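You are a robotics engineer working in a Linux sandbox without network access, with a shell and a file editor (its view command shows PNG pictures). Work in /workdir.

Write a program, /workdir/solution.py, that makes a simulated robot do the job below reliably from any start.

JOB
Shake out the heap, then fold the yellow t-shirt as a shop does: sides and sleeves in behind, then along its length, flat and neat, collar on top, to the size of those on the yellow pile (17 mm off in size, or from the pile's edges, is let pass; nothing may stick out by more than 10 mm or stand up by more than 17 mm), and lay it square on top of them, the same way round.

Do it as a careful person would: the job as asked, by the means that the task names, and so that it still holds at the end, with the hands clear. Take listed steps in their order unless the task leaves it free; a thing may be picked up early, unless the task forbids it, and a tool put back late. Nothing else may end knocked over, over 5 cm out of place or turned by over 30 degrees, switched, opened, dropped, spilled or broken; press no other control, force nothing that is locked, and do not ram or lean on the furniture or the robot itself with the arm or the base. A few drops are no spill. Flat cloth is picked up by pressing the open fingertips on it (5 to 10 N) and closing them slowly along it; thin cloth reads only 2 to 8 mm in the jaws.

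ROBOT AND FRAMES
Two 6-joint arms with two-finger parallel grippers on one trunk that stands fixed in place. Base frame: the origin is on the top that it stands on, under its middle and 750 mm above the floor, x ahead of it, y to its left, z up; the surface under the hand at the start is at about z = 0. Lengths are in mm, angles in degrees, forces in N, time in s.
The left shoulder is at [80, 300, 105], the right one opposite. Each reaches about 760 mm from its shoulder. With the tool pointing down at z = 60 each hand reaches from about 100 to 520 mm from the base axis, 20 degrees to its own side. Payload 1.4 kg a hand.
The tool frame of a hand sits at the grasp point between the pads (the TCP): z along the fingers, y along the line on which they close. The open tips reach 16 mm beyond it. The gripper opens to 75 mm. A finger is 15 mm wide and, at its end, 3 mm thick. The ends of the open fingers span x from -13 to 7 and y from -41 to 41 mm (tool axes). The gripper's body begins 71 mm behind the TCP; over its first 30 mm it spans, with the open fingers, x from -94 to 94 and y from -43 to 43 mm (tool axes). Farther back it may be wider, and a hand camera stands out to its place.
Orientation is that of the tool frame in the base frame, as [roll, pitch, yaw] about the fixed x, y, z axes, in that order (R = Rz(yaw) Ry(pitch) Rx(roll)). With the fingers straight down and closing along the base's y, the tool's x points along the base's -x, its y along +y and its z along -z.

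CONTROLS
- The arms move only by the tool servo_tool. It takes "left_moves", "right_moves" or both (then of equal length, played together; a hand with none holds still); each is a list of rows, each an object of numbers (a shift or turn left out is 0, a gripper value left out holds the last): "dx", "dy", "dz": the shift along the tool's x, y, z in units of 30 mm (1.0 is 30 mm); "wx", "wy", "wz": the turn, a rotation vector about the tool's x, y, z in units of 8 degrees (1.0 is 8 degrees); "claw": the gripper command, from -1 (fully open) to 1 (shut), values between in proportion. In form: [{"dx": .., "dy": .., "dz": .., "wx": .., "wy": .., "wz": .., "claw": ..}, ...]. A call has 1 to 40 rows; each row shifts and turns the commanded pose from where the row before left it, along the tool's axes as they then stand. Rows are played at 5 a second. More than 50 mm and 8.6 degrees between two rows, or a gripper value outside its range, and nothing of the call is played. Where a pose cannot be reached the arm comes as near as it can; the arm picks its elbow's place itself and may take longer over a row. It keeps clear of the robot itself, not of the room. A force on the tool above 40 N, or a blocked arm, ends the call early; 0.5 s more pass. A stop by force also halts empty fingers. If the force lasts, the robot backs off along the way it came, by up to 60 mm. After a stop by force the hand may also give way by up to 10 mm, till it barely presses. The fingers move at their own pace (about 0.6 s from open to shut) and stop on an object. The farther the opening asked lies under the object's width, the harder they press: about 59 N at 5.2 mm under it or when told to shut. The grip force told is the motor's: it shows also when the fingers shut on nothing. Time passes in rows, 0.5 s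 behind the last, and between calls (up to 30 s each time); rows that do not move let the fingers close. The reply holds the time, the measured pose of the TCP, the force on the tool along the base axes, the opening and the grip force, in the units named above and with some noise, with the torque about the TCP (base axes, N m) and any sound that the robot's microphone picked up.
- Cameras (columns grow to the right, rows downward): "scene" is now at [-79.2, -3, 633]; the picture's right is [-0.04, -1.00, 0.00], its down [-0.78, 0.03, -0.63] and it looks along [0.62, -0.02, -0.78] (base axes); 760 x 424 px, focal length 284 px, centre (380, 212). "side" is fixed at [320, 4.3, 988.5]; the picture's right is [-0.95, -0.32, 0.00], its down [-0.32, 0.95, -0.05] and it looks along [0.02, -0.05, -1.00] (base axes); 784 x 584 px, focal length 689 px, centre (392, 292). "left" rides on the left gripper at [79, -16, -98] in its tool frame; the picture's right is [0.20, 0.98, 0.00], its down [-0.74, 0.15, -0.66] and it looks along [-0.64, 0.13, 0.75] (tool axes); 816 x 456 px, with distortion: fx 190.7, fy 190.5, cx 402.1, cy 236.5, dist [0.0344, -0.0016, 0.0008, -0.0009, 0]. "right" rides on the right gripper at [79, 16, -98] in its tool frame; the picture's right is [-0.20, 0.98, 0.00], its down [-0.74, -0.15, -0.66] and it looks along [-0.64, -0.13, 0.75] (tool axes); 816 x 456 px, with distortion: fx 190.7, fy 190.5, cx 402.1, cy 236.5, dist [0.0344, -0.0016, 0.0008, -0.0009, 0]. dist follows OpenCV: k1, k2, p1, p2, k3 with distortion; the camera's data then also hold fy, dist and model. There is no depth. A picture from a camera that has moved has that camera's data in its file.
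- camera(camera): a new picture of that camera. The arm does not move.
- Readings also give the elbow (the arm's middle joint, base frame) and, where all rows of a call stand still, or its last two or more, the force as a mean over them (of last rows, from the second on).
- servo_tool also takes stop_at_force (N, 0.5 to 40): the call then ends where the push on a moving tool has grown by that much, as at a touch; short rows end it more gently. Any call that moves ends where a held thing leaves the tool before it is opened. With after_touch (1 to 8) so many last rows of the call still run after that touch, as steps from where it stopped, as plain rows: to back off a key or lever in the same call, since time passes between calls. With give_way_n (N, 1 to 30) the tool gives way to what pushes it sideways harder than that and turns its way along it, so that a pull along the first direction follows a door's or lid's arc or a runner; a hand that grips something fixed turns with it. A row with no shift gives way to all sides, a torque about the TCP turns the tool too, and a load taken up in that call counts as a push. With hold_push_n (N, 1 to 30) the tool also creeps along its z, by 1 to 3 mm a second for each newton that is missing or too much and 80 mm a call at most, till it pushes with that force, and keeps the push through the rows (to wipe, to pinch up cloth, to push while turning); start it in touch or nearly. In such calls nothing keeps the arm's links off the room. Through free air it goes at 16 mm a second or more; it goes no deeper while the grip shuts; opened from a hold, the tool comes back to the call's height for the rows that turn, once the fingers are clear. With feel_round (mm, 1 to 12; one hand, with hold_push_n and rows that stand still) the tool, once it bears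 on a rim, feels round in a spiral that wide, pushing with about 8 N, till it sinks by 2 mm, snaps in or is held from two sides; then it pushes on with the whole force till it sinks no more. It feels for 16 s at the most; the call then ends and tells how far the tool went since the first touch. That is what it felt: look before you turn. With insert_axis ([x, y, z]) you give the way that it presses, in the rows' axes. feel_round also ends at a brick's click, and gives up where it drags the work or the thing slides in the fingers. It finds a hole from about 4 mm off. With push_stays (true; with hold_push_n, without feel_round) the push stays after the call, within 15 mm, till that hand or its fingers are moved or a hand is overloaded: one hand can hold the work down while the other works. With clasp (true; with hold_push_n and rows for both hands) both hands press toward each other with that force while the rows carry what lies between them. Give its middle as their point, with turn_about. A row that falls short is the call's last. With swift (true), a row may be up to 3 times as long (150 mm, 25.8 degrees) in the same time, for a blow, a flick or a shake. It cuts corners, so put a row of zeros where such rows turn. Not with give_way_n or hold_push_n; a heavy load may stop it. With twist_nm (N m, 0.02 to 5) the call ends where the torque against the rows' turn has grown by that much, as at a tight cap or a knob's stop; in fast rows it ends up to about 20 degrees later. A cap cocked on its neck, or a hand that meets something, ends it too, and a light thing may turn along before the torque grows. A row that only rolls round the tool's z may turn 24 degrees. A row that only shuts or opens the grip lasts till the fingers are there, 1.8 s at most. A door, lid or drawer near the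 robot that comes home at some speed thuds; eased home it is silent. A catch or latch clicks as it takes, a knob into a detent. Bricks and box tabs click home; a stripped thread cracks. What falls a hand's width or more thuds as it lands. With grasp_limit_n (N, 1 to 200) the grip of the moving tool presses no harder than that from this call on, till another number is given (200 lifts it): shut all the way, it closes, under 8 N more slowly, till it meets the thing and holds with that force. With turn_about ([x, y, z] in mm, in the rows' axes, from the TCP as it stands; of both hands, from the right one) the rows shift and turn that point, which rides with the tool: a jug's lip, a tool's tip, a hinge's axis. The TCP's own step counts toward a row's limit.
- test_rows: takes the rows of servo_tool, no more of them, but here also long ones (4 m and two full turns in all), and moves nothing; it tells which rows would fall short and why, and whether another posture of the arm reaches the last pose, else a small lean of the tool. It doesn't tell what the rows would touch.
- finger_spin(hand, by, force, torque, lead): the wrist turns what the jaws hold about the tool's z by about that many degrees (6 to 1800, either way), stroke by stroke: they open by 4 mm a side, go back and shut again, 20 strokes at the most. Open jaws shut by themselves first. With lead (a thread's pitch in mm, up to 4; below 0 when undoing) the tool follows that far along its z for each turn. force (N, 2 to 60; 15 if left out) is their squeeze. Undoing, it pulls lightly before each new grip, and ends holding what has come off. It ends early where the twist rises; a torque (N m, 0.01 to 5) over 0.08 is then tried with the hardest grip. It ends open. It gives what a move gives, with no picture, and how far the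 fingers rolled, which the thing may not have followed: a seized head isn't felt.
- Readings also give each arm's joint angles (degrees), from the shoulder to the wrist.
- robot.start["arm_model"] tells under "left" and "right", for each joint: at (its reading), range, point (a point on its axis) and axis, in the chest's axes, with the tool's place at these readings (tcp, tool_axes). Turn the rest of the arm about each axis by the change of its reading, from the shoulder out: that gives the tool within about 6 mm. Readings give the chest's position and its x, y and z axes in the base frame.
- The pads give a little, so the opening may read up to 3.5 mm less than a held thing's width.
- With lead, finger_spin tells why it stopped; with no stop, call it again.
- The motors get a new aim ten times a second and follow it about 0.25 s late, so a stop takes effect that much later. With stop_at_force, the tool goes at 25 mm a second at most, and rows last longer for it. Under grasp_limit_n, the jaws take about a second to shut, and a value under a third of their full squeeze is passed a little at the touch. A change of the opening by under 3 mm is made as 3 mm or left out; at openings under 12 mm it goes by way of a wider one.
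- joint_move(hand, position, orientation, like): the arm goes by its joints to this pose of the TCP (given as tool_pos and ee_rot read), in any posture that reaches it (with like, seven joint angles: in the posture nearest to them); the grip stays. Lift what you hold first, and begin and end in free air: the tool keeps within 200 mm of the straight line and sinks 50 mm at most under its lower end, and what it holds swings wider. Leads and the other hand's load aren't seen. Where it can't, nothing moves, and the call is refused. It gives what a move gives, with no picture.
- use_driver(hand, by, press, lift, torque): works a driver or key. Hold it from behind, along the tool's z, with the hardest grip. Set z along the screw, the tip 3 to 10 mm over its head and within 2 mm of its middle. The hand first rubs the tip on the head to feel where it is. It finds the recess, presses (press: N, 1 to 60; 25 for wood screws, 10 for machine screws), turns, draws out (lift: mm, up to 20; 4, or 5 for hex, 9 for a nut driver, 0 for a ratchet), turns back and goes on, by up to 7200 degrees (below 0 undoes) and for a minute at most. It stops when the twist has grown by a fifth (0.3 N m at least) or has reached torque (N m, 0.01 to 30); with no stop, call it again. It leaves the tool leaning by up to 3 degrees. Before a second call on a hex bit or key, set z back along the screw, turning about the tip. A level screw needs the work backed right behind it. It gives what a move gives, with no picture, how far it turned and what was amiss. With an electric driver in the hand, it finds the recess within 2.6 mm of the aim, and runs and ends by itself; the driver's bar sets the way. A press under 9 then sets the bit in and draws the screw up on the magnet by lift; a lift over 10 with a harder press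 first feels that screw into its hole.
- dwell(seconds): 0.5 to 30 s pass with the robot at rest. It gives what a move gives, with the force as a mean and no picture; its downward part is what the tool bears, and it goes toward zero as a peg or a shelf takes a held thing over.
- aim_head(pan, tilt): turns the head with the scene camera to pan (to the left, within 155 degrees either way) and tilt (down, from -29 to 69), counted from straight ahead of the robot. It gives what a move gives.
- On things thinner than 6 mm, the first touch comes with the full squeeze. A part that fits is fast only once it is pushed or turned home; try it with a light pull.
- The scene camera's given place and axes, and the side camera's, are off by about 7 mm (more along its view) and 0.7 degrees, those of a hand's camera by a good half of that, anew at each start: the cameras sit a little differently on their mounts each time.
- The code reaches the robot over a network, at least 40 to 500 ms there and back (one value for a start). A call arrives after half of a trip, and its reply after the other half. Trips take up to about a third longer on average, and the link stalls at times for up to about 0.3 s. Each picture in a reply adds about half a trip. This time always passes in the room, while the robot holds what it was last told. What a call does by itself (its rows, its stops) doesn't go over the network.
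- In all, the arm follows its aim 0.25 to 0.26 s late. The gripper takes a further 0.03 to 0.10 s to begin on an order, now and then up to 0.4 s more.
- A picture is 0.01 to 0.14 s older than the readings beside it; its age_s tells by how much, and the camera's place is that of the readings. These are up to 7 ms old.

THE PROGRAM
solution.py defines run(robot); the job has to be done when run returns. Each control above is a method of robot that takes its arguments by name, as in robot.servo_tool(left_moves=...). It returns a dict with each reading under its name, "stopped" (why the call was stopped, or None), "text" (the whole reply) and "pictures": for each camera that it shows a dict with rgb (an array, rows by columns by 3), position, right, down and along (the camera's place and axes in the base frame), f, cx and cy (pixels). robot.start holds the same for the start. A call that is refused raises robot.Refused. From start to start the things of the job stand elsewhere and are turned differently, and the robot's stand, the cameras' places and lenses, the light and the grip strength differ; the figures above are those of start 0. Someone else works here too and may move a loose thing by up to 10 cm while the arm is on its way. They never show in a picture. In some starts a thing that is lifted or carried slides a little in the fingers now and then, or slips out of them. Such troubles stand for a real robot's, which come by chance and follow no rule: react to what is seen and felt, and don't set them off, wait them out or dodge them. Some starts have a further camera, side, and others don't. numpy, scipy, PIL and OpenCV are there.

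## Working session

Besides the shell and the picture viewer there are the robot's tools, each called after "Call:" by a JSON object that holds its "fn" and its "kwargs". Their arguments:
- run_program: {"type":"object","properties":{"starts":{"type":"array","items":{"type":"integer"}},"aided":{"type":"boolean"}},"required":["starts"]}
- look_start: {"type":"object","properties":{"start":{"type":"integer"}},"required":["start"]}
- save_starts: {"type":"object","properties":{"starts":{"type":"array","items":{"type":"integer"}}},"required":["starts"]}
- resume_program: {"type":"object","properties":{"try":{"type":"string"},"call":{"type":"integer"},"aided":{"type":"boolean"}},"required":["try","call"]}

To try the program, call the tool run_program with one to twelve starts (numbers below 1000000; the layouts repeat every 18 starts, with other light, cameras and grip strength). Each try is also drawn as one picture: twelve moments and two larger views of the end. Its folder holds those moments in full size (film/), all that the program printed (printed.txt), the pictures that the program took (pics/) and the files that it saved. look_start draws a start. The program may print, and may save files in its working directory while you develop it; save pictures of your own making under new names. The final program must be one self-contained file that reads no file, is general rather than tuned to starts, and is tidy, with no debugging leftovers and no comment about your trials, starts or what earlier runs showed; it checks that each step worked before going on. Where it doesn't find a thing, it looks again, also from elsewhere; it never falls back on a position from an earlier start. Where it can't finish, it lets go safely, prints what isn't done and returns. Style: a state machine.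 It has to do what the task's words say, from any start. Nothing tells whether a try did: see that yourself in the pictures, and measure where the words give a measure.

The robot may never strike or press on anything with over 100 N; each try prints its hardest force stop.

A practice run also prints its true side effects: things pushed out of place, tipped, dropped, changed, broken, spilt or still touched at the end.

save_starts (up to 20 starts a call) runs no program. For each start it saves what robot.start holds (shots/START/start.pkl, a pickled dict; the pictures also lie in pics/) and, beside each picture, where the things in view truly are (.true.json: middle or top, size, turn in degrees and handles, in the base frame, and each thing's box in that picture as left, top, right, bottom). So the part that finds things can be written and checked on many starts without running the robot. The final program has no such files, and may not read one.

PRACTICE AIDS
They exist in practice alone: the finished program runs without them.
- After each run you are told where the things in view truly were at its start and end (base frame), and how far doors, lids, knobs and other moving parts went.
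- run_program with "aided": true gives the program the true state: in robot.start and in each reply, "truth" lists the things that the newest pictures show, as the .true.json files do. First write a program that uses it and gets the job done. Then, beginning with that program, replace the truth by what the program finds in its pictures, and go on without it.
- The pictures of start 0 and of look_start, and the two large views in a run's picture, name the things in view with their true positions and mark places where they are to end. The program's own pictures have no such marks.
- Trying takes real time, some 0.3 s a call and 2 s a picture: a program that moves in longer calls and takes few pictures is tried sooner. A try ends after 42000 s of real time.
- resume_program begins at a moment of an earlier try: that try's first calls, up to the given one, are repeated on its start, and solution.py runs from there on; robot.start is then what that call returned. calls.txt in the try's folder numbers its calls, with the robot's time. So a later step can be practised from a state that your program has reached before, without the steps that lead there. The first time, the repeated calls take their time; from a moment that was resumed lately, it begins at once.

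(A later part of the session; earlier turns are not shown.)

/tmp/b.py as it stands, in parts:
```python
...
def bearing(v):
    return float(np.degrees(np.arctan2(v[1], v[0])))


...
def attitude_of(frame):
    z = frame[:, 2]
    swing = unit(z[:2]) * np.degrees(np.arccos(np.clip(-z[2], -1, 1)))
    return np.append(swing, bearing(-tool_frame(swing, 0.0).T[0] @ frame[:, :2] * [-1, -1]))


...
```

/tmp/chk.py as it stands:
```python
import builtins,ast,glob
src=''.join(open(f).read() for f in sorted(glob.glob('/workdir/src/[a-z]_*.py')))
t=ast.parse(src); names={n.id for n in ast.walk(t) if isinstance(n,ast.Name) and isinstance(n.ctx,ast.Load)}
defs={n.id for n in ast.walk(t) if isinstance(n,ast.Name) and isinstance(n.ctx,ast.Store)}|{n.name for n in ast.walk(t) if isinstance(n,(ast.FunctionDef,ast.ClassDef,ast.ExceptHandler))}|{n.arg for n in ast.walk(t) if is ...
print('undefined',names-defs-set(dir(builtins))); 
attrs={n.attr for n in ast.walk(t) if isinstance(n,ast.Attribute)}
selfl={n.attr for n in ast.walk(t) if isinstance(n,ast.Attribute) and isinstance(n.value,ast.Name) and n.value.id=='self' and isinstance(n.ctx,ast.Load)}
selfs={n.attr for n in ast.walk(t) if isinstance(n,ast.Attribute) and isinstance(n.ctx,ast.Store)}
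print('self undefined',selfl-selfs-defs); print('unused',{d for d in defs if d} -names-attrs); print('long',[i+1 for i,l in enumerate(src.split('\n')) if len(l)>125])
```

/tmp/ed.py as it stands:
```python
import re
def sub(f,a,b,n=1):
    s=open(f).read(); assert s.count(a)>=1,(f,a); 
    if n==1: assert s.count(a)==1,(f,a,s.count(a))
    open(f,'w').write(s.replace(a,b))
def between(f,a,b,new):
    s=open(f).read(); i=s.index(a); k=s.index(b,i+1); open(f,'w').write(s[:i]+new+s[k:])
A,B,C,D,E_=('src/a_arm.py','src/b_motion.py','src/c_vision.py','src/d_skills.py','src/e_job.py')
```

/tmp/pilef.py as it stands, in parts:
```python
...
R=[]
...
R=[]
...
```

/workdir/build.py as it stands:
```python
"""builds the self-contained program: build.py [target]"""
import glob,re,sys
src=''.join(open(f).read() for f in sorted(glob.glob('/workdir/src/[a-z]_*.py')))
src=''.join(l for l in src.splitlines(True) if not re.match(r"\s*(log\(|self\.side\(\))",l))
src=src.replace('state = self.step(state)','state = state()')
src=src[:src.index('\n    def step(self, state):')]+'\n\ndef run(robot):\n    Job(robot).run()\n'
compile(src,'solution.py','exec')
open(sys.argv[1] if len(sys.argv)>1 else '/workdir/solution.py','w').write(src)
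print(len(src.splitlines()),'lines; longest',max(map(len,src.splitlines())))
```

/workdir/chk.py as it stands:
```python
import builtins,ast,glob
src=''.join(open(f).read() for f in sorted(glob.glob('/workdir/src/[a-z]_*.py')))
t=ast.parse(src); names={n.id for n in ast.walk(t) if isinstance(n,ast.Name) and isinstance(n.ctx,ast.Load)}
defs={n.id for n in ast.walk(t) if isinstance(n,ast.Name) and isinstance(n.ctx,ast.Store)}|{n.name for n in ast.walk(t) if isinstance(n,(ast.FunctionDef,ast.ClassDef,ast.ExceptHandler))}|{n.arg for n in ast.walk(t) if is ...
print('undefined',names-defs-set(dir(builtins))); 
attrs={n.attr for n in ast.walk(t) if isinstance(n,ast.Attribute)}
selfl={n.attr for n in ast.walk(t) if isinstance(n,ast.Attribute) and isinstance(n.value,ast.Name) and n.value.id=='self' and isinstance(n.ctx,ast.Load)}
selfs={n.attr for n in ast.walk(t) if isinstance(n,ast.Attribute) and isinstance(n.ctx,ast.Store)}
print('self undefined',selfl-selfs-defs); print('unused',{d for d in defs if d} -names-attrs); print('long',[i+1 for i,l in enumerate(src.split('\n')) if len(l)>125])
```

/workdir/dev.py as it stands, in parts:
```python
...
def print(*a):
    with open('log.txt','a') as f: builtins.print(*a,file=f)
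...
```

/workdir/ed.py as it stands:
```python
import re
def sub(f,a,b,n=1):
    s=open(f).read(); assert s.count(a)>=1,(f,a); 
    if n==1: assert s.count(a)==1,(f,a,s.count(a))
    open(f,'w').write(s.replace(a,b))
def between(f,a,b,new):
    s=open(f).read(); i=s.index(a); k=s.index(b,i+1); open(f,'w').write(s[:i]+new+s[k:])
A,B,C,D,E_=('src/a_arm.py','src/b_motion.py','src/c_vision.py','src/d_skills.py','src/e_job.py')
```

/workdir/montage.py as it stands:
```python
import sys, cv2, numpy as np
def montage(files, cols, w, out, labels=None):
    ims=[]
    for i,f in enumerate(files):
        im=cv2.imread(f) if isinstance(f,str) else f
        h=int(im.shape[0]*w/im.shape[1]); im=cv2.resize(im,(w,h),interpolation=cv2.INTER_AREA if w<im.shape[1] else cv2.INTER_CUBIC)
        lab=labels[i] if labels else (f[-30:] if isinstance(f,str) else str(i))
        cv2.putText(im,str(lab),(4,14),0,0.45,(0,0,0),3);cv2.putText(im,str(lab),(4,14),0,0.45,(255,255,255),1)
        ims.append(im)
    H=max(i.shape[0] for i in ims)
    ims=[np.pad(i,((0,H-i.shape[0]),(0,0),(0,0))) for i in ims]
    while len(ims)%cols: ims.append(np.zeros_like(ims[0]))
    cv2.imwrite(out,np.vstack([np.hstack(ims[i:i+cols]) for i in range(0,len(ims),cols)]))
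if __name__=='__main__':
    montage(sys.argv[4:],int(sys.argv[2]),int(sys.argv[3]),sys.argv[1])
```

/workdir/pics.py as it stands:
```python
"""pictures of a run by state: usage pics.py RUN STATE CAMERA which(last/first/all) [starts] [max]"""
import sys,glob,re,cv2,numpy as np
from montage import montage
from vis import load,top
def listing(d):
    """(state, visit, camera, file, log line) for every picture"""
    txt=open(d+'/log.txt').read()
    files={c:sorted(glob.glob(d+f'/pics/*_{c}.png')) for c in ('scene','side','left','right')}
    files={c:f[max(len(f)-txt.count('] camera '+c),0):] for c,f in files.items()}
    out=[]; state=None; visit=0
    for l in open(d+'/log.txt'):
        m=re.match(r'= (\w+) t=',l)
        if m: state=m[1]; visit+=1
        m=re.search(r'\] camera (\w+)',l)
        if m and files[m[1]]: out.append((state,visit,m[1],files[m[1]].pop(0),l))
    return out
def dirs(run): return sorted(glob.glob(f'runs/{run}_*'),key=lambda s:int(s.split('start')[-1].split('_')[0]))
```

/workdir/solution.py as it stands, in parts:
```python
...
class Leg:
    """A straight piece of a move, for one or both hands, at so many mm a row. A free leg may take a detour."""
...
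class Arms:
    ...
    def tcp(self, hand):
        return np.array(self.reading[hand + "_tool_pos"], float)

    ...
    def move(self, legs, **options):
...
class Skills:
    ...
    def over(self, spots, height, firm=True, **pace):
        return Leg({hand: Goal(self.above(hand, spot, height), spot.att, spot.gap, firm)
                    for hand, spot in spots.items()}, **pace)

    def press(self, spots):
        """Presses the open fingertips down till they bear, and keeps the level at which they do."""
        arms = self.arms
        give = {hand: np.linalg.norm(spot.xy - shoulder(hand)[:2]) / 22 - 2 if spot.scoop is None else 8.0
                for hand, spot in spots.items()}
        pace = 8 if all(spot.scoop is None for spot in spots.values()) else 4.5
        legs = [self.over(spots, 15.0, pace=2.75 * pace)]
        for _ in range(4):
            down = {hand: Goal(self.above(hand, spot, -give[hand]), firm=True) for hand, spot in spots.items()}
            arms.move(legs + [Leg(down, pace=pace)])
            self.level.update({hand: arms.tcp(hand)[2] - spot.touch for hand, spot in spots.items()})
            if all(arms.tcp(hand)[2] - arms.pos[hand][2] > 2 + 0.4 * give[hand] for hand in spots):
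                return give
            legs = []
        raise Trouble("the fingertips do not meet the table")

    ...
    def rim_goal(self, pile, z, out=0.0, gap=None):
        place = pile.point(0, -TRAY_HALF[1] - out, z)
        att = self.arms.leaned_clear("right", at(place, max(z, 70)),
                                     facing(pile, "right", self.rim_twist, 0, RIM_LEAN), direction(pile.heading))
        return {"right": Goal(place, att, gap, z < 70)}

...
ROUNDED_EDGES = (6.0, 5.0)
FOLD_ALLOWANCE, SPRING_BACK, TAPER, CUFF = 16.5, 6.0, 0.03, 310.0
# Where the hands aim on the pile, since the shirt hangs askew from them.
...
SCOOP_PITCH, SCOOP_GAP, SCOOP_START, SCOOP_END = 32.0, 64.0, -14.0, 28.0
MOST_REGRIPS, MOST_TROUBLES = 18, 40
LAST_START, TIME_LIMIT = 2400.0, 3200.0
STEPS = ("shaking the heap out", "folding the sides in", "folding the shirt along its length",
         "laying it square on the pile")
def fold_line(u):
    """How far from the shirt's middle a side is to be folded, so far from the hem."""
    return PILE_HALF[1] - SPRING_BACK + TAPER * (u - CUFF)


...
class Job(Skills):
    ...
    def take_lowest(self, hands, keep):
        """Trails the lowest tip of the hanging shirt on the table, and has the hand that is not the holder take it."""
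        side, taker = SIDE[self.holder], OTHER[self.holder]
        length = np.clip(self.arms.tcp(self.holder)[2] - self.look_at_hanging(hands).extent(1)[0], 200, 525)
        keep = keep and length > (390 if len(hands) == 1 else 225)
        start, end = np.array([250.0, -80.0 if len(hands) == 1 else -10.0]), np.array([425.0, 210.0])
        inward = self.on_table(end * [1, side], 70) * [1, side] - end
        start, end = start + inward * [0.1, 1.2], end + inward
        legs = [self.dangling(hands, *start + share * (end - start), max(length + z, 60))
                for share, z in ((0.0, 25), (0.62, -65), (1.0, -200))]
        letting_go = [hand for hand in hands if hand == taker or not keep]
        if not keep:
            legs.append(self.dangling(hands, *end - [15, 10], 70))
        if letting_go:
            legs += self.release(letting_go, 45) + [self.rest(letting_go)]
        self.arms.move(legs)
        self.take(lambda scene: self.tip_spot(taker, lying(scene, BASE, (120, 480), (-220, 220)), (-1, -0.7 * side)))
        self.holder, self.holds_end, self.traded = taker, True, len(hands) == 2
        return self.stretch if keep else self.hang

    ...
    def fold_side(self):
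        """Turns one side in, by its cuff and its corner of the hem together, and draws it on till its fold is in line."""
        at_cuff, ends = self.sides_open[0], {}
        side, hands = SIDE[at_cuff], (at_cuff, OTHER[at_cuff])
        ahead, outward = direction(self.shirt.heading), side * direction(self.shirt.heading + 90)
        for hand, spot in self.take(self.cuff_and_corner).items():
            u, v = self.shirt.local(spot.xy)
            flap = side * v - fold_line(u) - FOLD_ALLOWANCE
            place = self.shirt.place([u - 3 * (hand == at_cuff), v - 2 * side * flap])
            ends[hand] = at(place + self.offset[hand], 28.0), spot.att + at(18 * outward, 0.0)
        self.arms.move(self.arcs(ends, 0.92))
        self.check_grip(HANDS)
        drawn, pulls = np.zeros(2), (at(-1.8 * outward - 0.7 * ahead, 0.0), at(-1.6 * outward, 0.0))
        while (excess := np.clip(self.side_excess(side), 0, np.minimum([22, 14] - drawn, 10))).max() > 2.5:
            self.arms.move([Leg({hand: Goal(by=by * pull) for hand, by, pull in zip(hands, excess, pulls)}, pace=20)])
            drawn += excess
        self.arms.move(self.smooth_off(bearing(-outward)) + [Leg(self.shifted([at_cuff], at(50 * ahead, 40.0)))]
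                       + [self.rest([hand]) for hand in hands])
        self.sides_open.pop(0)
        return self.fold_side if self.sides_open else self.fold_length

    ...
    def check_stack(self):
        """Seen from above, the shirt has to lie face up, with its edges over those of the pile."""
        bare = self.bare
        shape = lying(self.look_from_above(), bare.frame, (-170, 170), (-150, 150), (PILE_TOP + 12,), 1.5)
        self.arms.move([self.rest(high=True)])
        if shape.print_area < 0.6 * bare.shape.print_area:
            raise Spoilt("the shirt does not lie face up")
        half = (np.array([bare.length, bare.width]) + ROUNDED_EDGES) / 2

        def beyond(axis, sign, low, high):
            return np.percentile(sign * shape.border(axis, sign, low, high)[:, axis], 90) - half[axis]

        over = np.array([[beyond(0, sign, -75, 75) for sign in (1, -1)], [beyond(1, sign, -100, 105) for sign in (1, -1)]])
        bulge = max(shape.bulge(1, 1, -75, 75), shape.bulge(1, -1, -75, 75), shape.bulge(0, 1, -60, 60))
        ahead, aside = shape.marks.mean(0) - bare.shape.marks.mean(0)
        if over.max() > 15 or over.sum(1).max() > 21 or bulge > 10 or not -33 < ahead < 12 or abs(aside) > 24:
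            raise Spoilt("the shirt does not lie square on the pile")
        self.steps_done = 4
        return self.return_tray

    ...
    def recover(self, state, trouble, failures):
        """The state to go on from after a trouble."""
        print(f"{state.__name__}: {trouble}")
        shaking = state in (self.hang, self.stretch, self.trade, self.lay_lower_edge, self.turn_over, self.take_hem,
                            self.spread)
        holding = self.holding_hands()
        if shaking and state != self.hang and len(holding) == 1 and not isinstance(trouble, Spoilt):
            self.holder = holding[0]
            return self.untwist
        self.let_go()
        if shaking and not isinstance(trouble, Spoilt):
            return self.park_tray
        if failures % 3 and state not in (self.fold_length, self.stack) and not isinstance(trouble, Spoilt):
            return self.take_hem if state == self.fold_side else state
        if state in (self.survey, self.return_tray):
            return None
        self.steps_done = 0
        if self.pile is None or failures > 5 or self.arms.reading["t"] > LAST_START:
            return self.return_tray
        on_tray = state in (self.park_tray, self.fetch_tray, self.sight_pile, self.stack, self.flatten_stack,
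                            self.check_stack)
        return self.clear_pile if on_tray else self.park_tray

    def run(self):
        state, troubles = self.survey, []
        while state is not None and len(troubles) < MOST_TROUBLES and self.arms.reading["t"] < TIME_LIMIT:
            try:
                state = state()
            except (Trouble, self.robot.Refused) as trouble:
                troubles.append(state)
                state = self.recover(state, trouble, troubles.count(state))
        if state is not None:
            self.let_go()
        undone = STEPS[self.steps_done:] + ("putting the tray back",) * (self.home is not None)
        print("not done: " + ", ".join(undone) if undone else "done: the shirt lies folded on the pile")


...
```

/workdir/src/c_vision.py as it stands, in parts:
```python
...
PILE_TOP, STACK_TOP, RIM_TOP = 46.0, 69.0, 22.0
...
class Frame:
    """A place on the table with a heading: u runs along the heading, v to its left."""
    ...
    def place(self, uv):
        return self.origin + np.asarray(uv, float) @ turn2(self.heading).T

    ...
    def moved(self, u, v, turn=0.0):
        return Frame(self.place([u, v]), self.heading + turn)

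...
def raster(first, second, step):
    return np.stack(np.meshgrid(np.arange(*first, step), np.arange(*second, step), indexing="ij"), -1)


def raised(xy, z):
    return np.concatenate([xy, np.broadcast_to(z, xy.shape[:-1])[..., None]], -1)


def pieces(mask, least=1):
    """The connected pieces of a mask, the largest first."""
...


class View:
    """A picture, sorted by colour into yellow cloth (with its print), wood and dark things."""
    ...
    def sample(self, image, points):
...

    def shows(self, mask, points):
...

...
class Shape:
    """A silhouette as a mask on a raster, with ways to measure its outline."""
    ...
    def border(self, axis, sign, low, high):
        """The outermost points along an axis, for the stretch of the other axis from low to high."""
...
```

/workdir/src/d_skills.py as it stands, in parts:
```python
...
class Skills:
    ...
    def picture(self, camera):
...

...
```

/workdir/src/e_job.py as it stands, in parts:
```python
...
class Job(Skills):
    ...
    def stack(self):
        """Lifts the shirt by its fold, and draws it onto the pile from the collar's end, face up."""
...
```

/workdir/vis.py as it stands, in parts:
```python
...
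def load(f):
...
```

View /workdir/v/a.png

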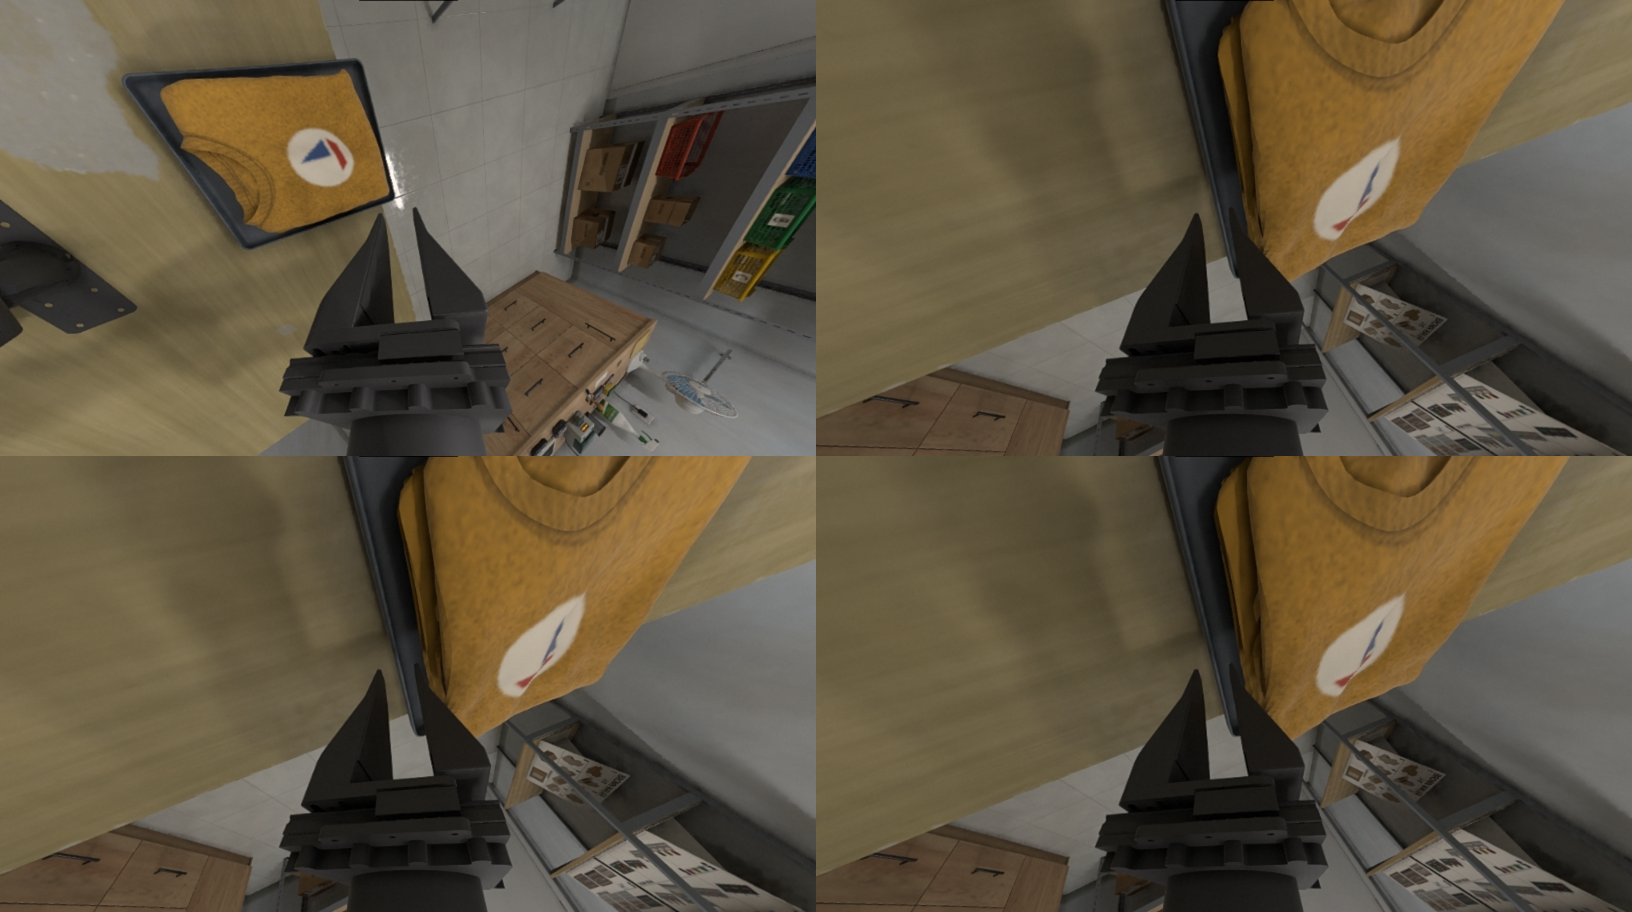

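```bash
cd /workdir && cp -r src /tmp/src_v1 && python - <<'E'
exec(open('/workdir/ed.py').read())
sub(E_,'''MOST_REGRIPS, MOST_TROUBLES = 18, 40
LAST_START, TIME_LIMIT = 2400.0, 3200.0
''','''MOST_REGRIPS, MOST_TROUBLES, LAST_START = 36, 40, 4200.0
''')
sub(E_,''' and len(troubles) < MOST_TROUBLES and self.arms.reading["t"] < TIME_LIMIT:''',''' and len(troubles) < MOST_TROUBLES:''')
sub(E_,'''FOLD_ALLOWANCE, SPRING_BACK, TAPER, CUFF = 16.5, 6.0, 0.03, 310.0''','''FOLD_ALLOWANCE, SPRING_BACK, TAPER, ARMPIT, CUFF = 16.5, 6.0, 0.03, 250.0, 310.0''')
sub(E_,'''TAPER * (u - CUFF)''','''TAPER * (np.minimum(u, ARMPIT) - CUFF)''')
sub(E_,'''np.minimum([22, 14] - drawn, 10)''','''np.minimum([26, 14] - drawn, 10)''')
sub(E_,'''over.max() > 15 or over.sum(1).max() > 21''','''over.max() > 16 or over.sum(1).max() > 22''')
sub(E_,'''length > (390 if len(hands) == 1 else 225)''','''length > (225 if len(hands) == 2 else 390 if self.regrips % 4 else 320)''')
sub(D,'''        for _ in range(4):
            arms.move([Leg(self.rim_goal(pile, 60, 6)), Leg(self.rim_goal(pile, 25, 6), pace=9)])
            if arms.tcp("right")[2] < 32:
                break
            inward = -8 if arms.tcp("right")[2] > 38 else 6
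''','''        for depth, low_enough in ((25, 32), (25, 32), (21, 32), (21, 32), (19, 35), (19, 35)):
            arms.move([Leg(self.rim_goal(pile, 60, 6)), Leg(self.rim_goal(pile, depth, 6), pace=9)])
            if arms.tcp("right")[2] < low_enough:
                break
            inward = -8 if arms.tcp("right")[2] > 38 else 6
''')
sub(E_,'''        if state in (self.survey, self.return_tray):
            return None
''','''        if state in (self.survey, self.return_tray):
            return state if failures < 6 else None
''')
E
python build.py && python chk.py; (OMP_NUM_THREADS=1 timeout 200 python dry5.py plain 2>&1 | grep -i "TROUBLE\|Error\|done" | head) ; cp solution.py /tmp/solution_v2.py
```

```text
1645 lines; longest 124
undefined {'log', 'I'}
self undefined set()
unused {'_', 'run', 'Job'}
long [1081, 1332, 1411, 1479, 1594]
```

```bash
cd /workdir && python - <<'E'
import glob,cv2,numpy as np,json
fs=sorted(glob.glob('/workdir/runs/074_start315/pics/*.png'),key=lambda f:int(f.split('/')[-1].split('_')[0]))
print([f.split('/')[-1][:-4] for f in fs])
E
head -40 runs/074_start315/calls.txt | tr '\n' ';'
```

```text
['000_scene', '000_left', '000_right', '000_side', '002_scene', '004_scene', '006_scene', '009_scene', '012_scene', '014_left', '021_scene', '025_scene', '027_right', '035_scene', '038_scene', '040_left', '053_scene', '056_scene', '060_scene', '062_right', '075_scene', '079_scene', '081_left', '082_right', '089_scene', '094_scene', '099_scene', '102_scene', '104_left', '113_scene', '116_scene', '118_right', '125_scene', '128_scene', '130_left', '140_scene', '144_scene', '147_scene', '149_left', '160_scene', '164_scene', '167_scene', '169_right', '182_scene', '185_scene', '188_scene', '190_right', '201_scene', '204_scene', '207_scene', '209_left',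 '219_scene', '222_scene', '225_scene', '227_right', '238_scene', '241_scene', '243_left', '244_right', '251_scene', '255_scene', '256_scene', '258_left', '259_right', '263_scene', '265_scene', '267_scene', '269_scene', '271_right', '272_left', '279_scene', '281_scene', '283_scene', '285_scene', '287_left', '288_right', '295_left', '296_right', '298_left', '299_right', '305_scene', '310_scene', '313_scene', '315_right', '317_right', '329_scene', '332_scene', '334_right', '339_scene', '346_scene', '350_scene', '354_scene', '356_left', '357_right', '375_right', '380_scene', '382_right', '394_scene', '396_right', '398_right', '406_scene']
1 1.6 s aim_head;2 1.7 s camera;3 3.4 s aim_head;4 3.5 s camera;5 5.1 s aim_head;6 5.2 s camera;7 8.4 s servo_tool;8 9.6 s aim_head;9 9.7 s camera;10 10.6 s servo_tool;11 12.2 s aim_head;12 12.3 s camera;13 17.0 s servo_tool;14 17.1 s camera;15 30.4 s servo_tool;16 34.1 s servo_tool;17 35.9 s servo_tool;18 37.1 s aim_head;19 37.2 s camera;20 42.9 s servo_tool;21 44.0 s aim_head;22 44.1 s camera;23 47.2 s servo_tool;24 47.2 s camera;25 49.1 s servo_tool;26 51.2 s servo_tool;27 55.0 s servo_tool;28 56.5 s servo_tool;29 57.8 s aim_head;30 57.8 s camera;31 61.3 s servo_tool;32 62.6 s aim_head;33 62.6 s camera;34 65.1 s servo_tool;35 65.2 s camera;36 67.0 s servo_tool;37 69.0 s servo_tool;38 72.3 s servo_tool;39 73.1 s servo_tool;40 73.9 s servo_tool;
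```

```bash
cd /workdir && grep -c "log(\| I(" solution.py; python - <<'E'
import glob,cv2,numpy as np,json
d='/workdir/runs/074_start315/pics/'
ims=[cv2.resize(cv2.imread(d+n+'.png'),(800,448)) for n in ('009_scene','313_scene','315_right','317_right','329_scene','334_right')]
cv2.imwrite('/workdir/v/a.png',np.vstack([np.hstack(ims[i:i+2]) for i in (0,2,4)]))
E
sed -n 308,336p runs/074_start315/calls.txt | tr '\n' ';'
```

```text
1
308 553.0 s camera;309 553.9 s servo_tool;310 555.0 s aim_head;311 555.0 s camera;312 558.5 s servo_tool;313 558.6 s camera;314 563.8 s servo_tool;315 566.5 s servo_tool;316 567.6 s servo_tool;317 568.4 s servo_tool;318 568.5 s camera;319 569.5 s servo_tool;320 572.8 s servo_tool;321 576.6 s servo_tool;322 579.3 s servo_tool;323 580.3 s servo_tool;324 581.0 s servo_tool;325 581.1 s camera;326 582.2 s servo_tool;327 583.0 s servo_tool;328 585.8 s servo_tool;329 585.9 s camera;330 586.9 s servo_tool;331 589.7 s servo_tool;332 591.0 s aim_head;333 591.1 s camera;334 594.9 s servo_tool;335 594.9 s camera;336 595.1 s camera;
```

View /workdir/v/a.png

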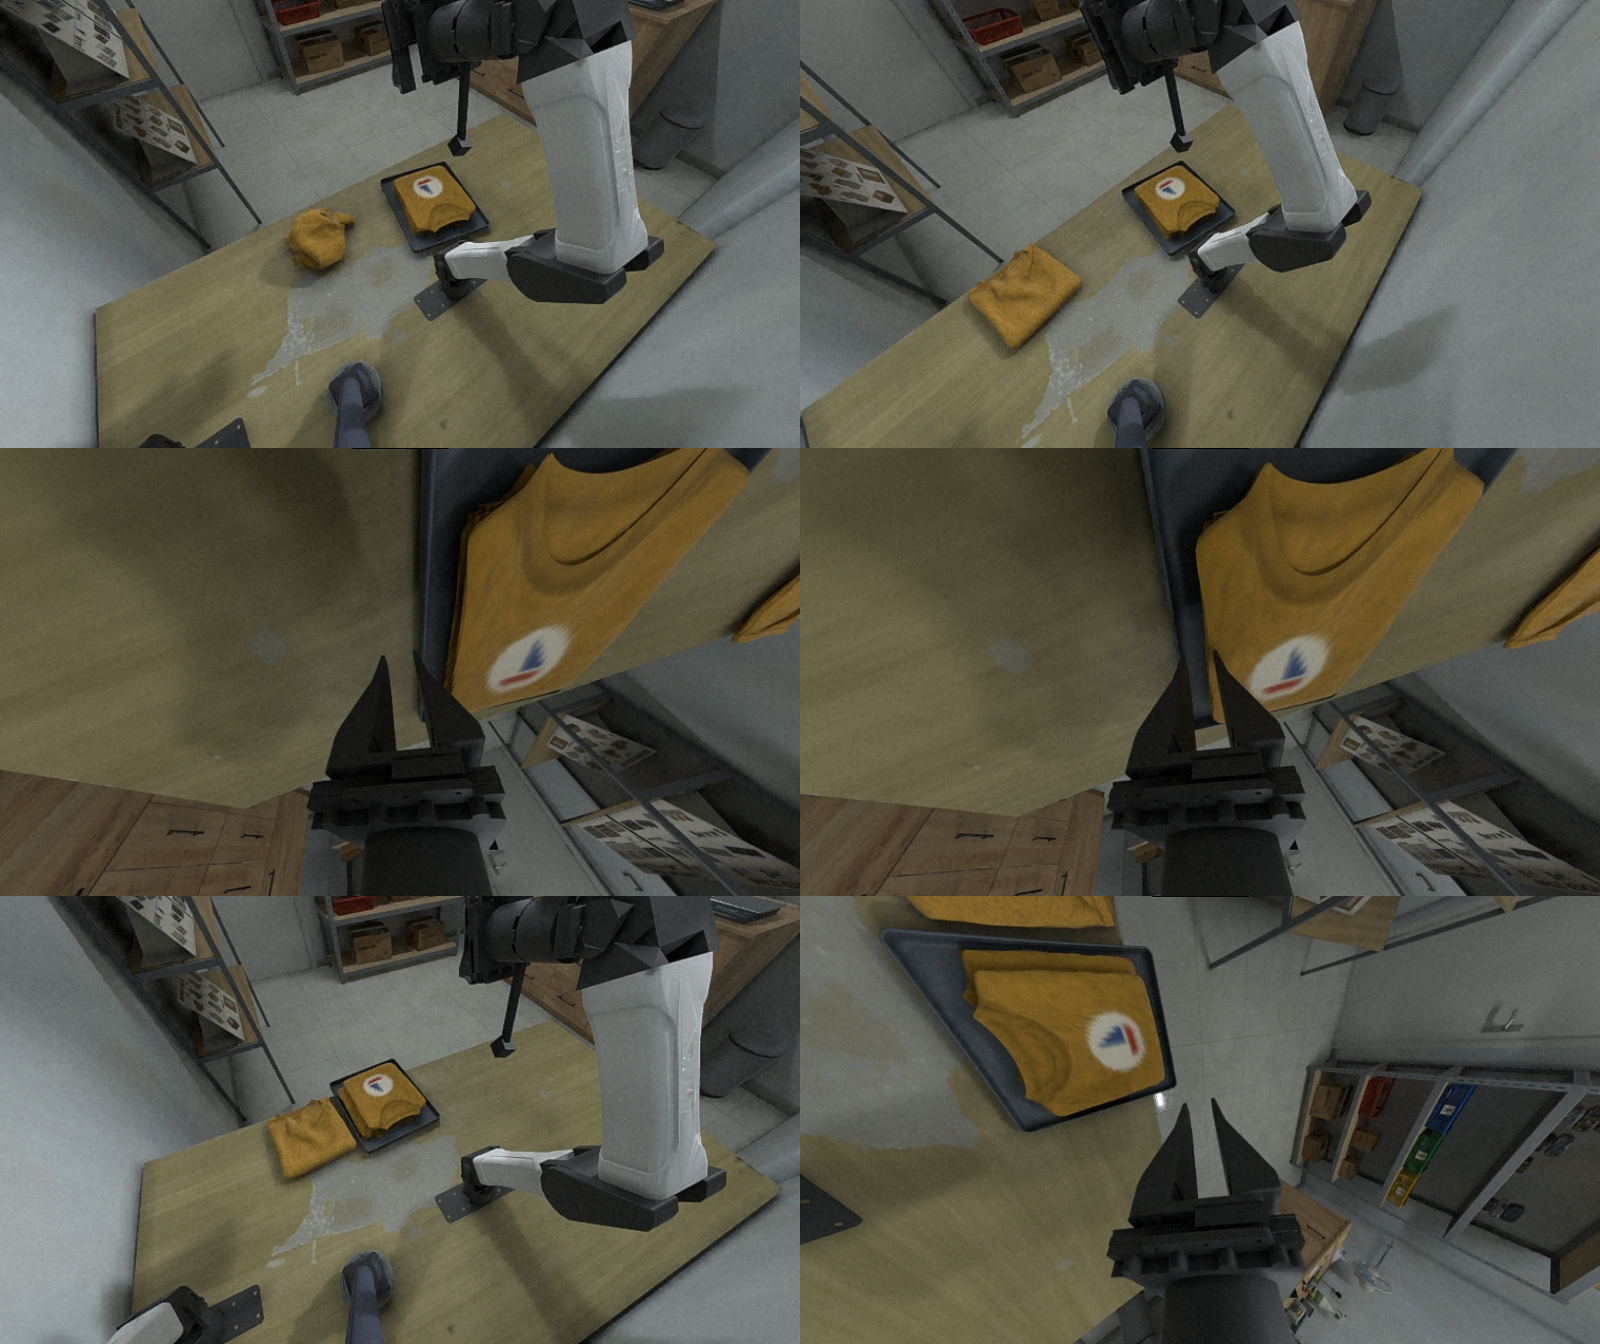

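```bash
cd /workdir && grep -n "log(\| I(" solution.py; sed -n 1,135p src/c_vision.py; cat /tmp/cs3.py | head -30; sed -n 286,309p runs/074_start315/calls.txt | tr '\n' ';'
```

```text
464:        warmth, redness = np.log(rgb[..., 0] / rgb[..., 2]), np.log(rgb[..., 0] / rgb[..., 1])


# ------------------------------------------------------------------ seeing

PILE_TOP, STACK_TOP, RIM_TOP = 46.0, 69.0, 22.0
# Half of the length and of the width.
PILE_HALF, TRAY_HALF = np.array([114.5, 94.5]), np.array([140.0, 118.0])


class Frame:
    """A place on the table with a heading: u runs along the heading, v to its left."""

    def __init__(self, origin, heading=0.0):
        self.origin, self.heading = np.array(origin[:2], float), float(heading)

    def place(self, uv):
        return self.origin + np.asarray(uv, float) @ turn2(self.heading).T

    def local(self, xy):
        return (np.asarray(xy, float)[..., :2] - self.origin) @ turn2(self.heading)

    def point(self, u, v, z):
        return at(self.place([u, v]), z)

    def moved(self, u, v, turn=0.0):
        return Frame(self.place([u, v]), self.heading + turn)

    def near(self, other, distance, turn):
        return np.linalg.norm(self.origin - other.origin) < distance and abs(wrap(self.heading - other.heading)) < turn

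    def box(self, half_length, half_width):
        return self.place(np.array([[1, 1], [1, -1], [-1, -1], [-1, 1]]) * [half_length, half_width])


BASE = Frame((0, 0))


def raster(first, second, step):
    return np.stack(np.meshgrid(np.arange(*first, step), np.arange(*second, step), indexing="ij"), -1)


def raised(xy, z):
    return np.concatenate([xy, np.broadcast_to(z, xy.shape[:-1])[..., None]], -1)


def pieces(mask, least=1):
    """The connected pieces of a mask, the largest first."""
    labels, _ = ndimage.label(mask)
    sizes = np.bincount(labels.ravel())[1:]
    return [labels == k + 1 for k in np.argsort(-sizes)[:8] if sizes[k] >= least]


class View:
    """A picture, sorted by colour into yellow cloth (with its print), wood and dark things."""

    def __init__(self, picture):
        self.picture = picture
        self.position = np.array(picture["position"], float)
        self.axes = np.array([picture["right"], picture["down"], picture["along"]], float)
        rgb = cv2.GaussianBlur(picture["rgb"][..., :3].astype(np.float32), (0, 0), 0.7) + 6
        warmth, redness = np.log(rgb[..., 0] / rgb[..., 2]), np.log(rgb[..., 0] / rgb[..., 1])
        self.light = rgb.mean(-1)
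        vivid = warmth[warmth > 0.85]
        level = np.clip(np.median(vivid) - 0.33, 0.6, 0.9) if vivid.size > 300 else 0.72
        yellow = ndimage.binary_opening((warmth > level) & (redness < 0.6 * warmth), np.ones((2, 2)))
        self.wood = (warmth > level - 0.55) & (warmth < level - 0.1) & (redness < 0.3 * warmth + 0.04)
        if yellow.any():
            sheen = (warmth > level - 0.24) & (redness > np.median(redness[yellow]) - 0.09) & (redness < 0.6 * warmth)
            yellow = ndimage.binary_dilation(yellow, iterations=4, mask=sheen)
        self.dark = (warmth < level - 0.45) & (self.light < 0.8 * np.median(self.light[self.wood | yellow]))
        self.print = np.zeros_like(yellow)
        for hole in pieces(ndimage.binary_fill_holes(yellow) & ~yellow, 30):
            white = np.median(self.light[hole]) > 0.85 * np.median(self.light[yellow])
            with_blue = np.median(warmth[hole]) - warmth[hole].min() > 0.3
            self.print |= hole & white & with_blue
        self.cloth = yellow | self.print

    def pixels(self, points):
        p = self.picture
        x, y, z = np.moveaxis((points - self.position) @ self.axes.T, -1, 0)
        x, y = x / np.maximum(z, 1e-3), y / np.maximum(z, 1e-3)
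        k1, k2, p1, p2, k3 = p["dist"] if p.get("dist") is not None else np.zeros(5)
        r2 = np.minimum(x * x + y * y, 9.0)
        scale = 1 + r2 * (k1 + r2 * (k2 + r2 * k3))
        u = p["cx"] + p["f"] * (x * scale + 2 * p1 * x * y + p2 * (r2 + 2 * x * x))
        v = p["cy"] + (p.get("fy") or p["f"]) * (y * scale + p1 * (r2 + 2 * y * y) + 2 * p2 * x * y)
        return np.where((z > 1)[..., None], np.clip(np.stack([u, v], -1) - 0.5, -9e3, 9e3), -9e3).astype(np.float32)

    def sample(self, image, points):
        pixels = self.pixels(points).reshape(len(points), -1, 2)
        return cv2.remap(image.astype(np.float32), pixels, None, cv2.INTER_LINEAR).reshape(points.shape[:-1])

    def shows(self, mask, points):
        return self.sample(mask, points) > 0.5

    def covers(self, points):
        return self.shows(np.ones_like(self.light), points)

    def plainness(self, points):
        """1 where cloth without a print shows, -1 elsewhere."""
        return 2 * self.sample(self.cloth & ~self.print, points) - 1

    def ignore(self, points):
        """Takes no cloth from the part of the picture that these points span."""
        if ((points - self.position) @ self.axes[2]).min() > 20:
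            spanned = np.zeros(self.light.shape, np.uint8)
            cv2.fillConvexPoly(spanned, cv2.convexHull(np.round(self.pixels(points)).astype(np.int32)), 1)
            self.cloth, self.print = self.cloth & (spanned == 0), self.print & (spanned == 0)


class HandView(View):
    """A picture of a hand's camera, with the place of that hand's fingers."""

    def __init__(self, picture, tcp, frame, opening):
        super().__init__(picture)
        self.eye, self.frame, self.opening = (self.position - tcp) @ frame, frame, opening

    def covers(self, points):
        rays = (points - self.position) @ self.frame
        crossing = self.eye + rays * ((7.0 - self.eye[0]) / np.minimum(rays[..., 0], -1e-3))[..., None]
        out, back = abs(crossing[..., 1]) - self.opening / 2, TIP - crossing[..., 2]
        hidden = (back > -7) & (out < 9 + 0.8 * back) & ((out > -7 - 0.1 * back) | (back > 50))
        return super().covers(points) & ~hidden


class Shape:
    """A silhouette as a mask on a raster, with ways to measure its outline."""

    def __init__(self, mask, grid, marked=None):
        self.mask, self.grid = mask, grid
        self.step = grid[1, 0, 0] - grid[0, 0, 0]
        self.points = grid[mask]
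        self.area = len(self.points) * self.step ** 2
        self.marks = grid[mask & marked] if marked is not None else grid[:0, 0]
        self.print_area = len(self.marks) * self.step ** 2
import sys; sys.path.insert(0,'/workdir')
from pics import *
import json
exec(open('/workdir/solution.py').read())
I=lambda v:np.round(v).astype(int).tolist()
ims=[];lab=[]
for d in dirs(sys.argv[1]):
    n=d[-3:]; fs=sorted(glob.glob(d+'/pics/*_right.png'),key=lambda f:int(f.split('/')[-1].split('_')[0]))
    fs=[f for f in fs if json.load(open(f[:-3]+'json'))['position'][2]>360]
    num=lambda f:int(f.split('/')[-1].split('_')[0])
    k=0
    while k+1<len(fs):
        if num(fs[k+1])-num(fs[k])>45: k+=1; continue
        vb,v=View(load(fs[k])),View(load(fs[k+1])); tag=num(fs[k+1]); k+=2
        try:
            bare=Folded(vb,Frame(vb.position,0),(PILE_TOP-13,)); fr=bare.frame
            shape=lying(v,fr,(-170,170),(-150,150),(PILE_TOP+12,),1.5); half=(np.array([bare.length,bare.width])+ROUNDED_EDGES)/2
            beyond=lambda axis,sign,low,high: np.percentile(sign*shape.border(axis,sign,low,high)[:,axis],90)-half[axis]
            over=np.array([[beyond(0,s,-75,75) for s in (1,-1)],[beyond(1,s,-100,105) for s in (1,-1)]])
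            bulge=max(shape.bulge(1,1,-75,75),shape.bulge(1,-1,-75,75),shape.bulge(0,1,-60,60)); a,b=shape.marks.mean(0)-bare.shape.marks.mean(0)
            bad=over.max()>15 or over.sum(1).max()>21 or bulge>10 or not -33<a<12 or abs(b)>24
            print(n,tag,'bare',I([bare.length,bare.width]),'over',I(over),'bulge',I(bulge),'print',I([a,b]),'REJ' if bad else 'ok')
        except Exception as e: print(n,tag,e); continue
        g=raster((-150,165),(-135,135),0.7)[::-1,::-1]
        px=lambda uv:(int((135-uv[1])/.7),int((165-uv[0])/.7))
        P=raised(fr.place(g),PILE_TOP+12); im=np.clip(np.stack([v.sample(v.picture['rgb'][...,c],P) for c in (2,1,0)],-1)*1.25,0,255).astype(np.uint8).copy()
        cv2.rectangle(im,px((114.5,94.5)),px((-114.5,-94.5)),(255,255,255),1)
        ims.append(im); lab.append(f"{n} {tag} {'REJ' if bad else 'ok'}")
montage(ims,7,280,'v/a.png',lab)
286 517.7 s servo_tool;287 526.2 s servo_tool;288 529.0 s servo_tool;289 529.0 s camera;290 530.7 s servo_tool;291 532.4 s aim_head;292 532.4 s camera;293 535.5 s servo_tool;294 535.5 s camera;295 536.5 s servo_tool;296 536.6 s camera;297 538.2 s servo_tool;298 539.0 s servo_tool;299 540.6 s servo_tool;300 541.3 s servo_tool;301 542.9 s servo_tool;302 544.0 s servo_tool;303 547.3 s servo_tool;304 548.1 s servo_tool;305 549.6 s servo_tool;306 551.6 s servo_tool;307 552.9 s aim_head;308 553.0 s camera;309 553.9 s servo_tool;
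```

```bash
cd /workdir && cat > /tmp/rim.py <<'E'
import sys; sys.path.insert(0,'/workdir')
from pics import *
import json,pickle
exec(open('/tmp/solution_v2.py').read())
I=lambda v:np.round(v).astype(int).tolist()
AT=np.array([[-0.20,0.98,0],[-0.74,-0.15,-0.66],[-0.64,-0.13,0.75]])
ims=[];lab=[];keep=[]
for d in sorted(glob.glob('runs/07[34]_*')):
    fs=sorted(glob.glob(d+'/pics/*_right.png'),key=lambda f:int(f.split('/')[-1].split('_')[0]))
    for f in fs:
        j=json.load(open(f[:-3]+'json')); AB=np.array([j['right'],j['down'],j['along']])
        U,_,V=np.linalg.svd(AB.T@AT); R=U@V; tcp=np.array(j['position'])-R@[79,16,-98]
        att=attitude_of(R)
        if not(62<tcp[2]<78 and tcp[1]<-290): continue
        v=View(load(f)); rim=Frame(tcp,bearing(R[:2,1])+90).moved(0,6)
        grid=raster((-90.,0.),(-60.,80.),1.); P=raised(rim.place(grid),RIM_TOP)
        tray=pieces(v.shows(v.dark,P),300)
        ac=np.percentile(Shape(tray[0],grid).border(1,-1,-90,0)[:,1],70) if tray else -99
        im=np.clip(np.stack([v.sample(v.picture['rgb'][...,c],P) for c in (2,1,0)],-1)*1.6,0,255).astype(np.uint8)
        m=im.copy(); m[v.shows(v.dark,P)]=(255,0,255)
        im=np.vstack([im,m]); 
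        if tray: im[80:100,int(ac+60)]=(0,255,0)
        im[:10,60]=255
        ims.append(im[::-1,::-1].copy()); lab.append(f"{d[-3:]} {f.split('/')[-1][:-10]} {ac:.0f}"); keep.append((f,tcp,rim.origin,rim.heading))
pickle.dump(keep,open('/tmp/rims.pkl','wb'))
print(len(ims)); montage(ims,14,140,'v/a.png',lab)
E
python /tmp/rim.py
```

```text
79
```

View /workdir/v/a.png

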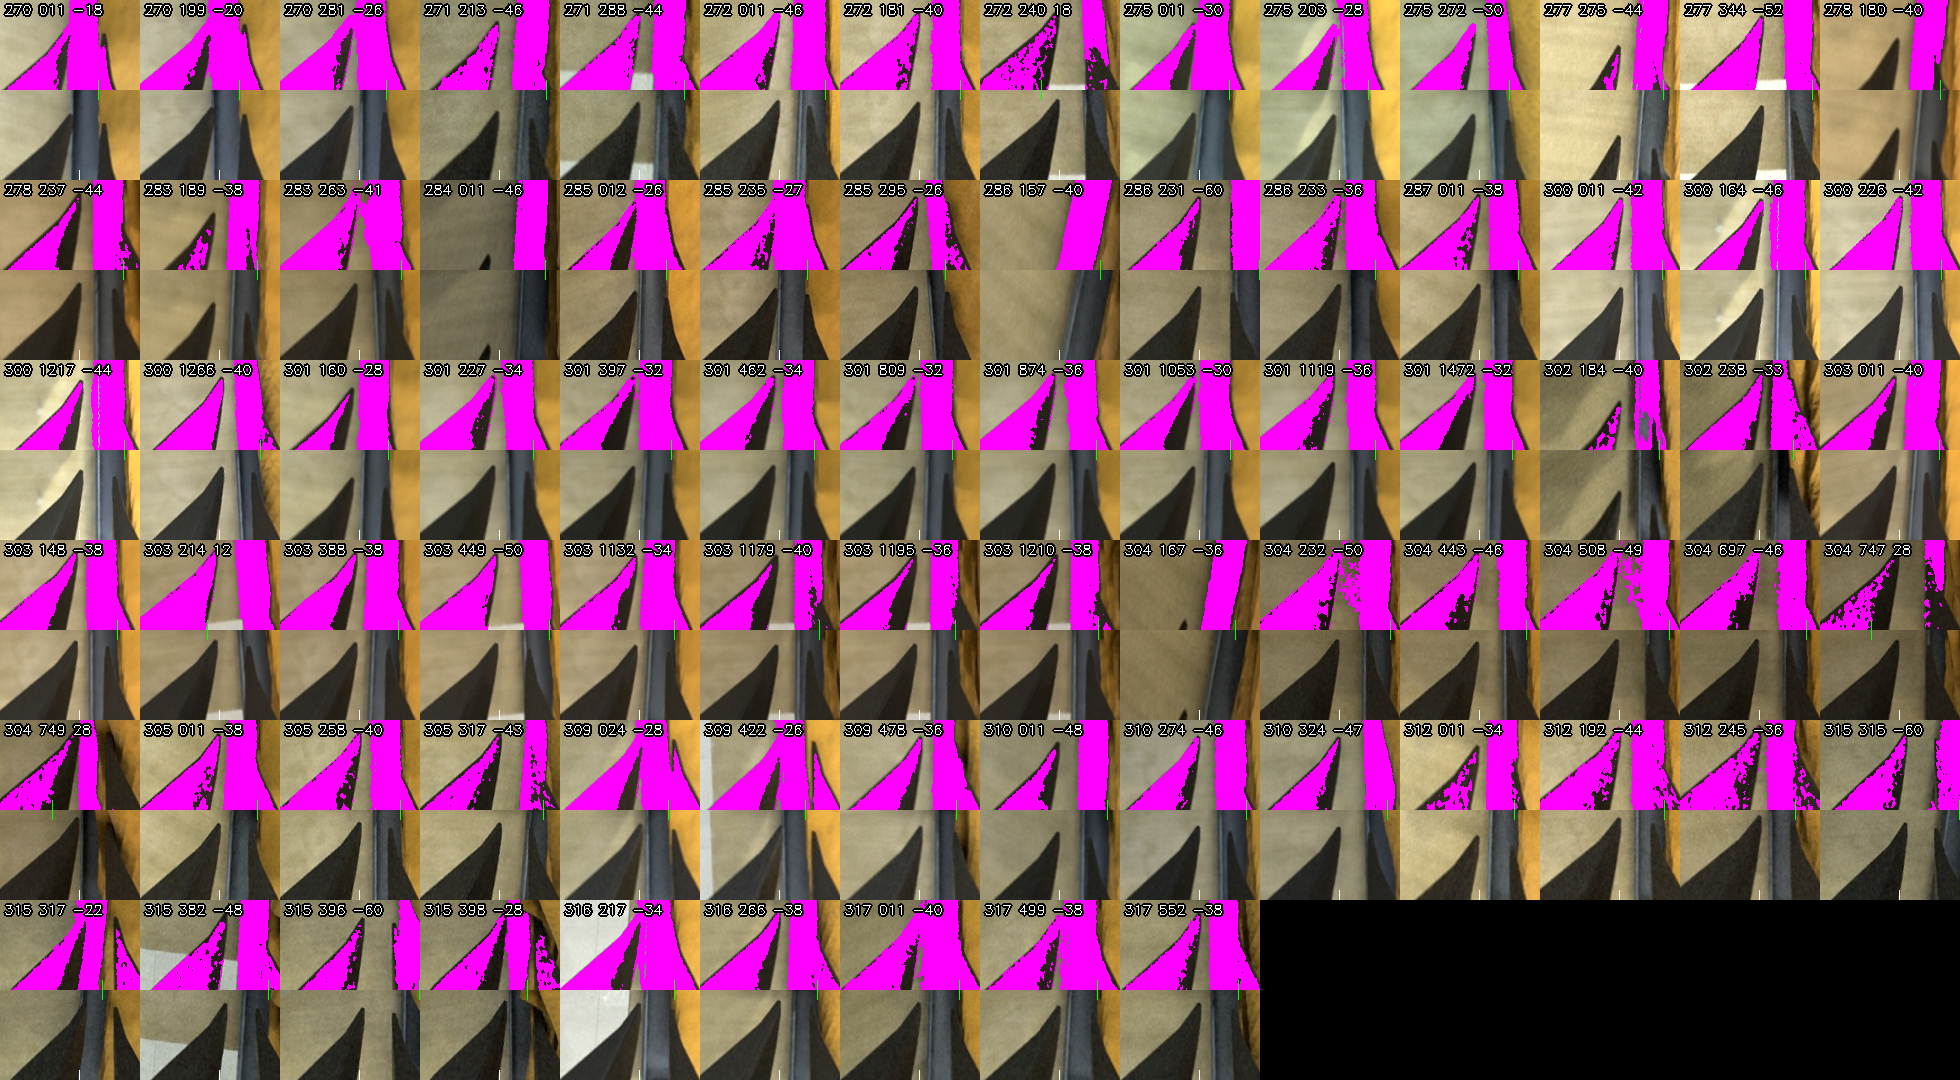

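```bash
cd /workdir && sed -i 's/bearing(R\[:2,1\])+90/bearing(R[:2,1])-90/' /tmp/rim.py && python /tmp/rim.py
```

```text
79
```

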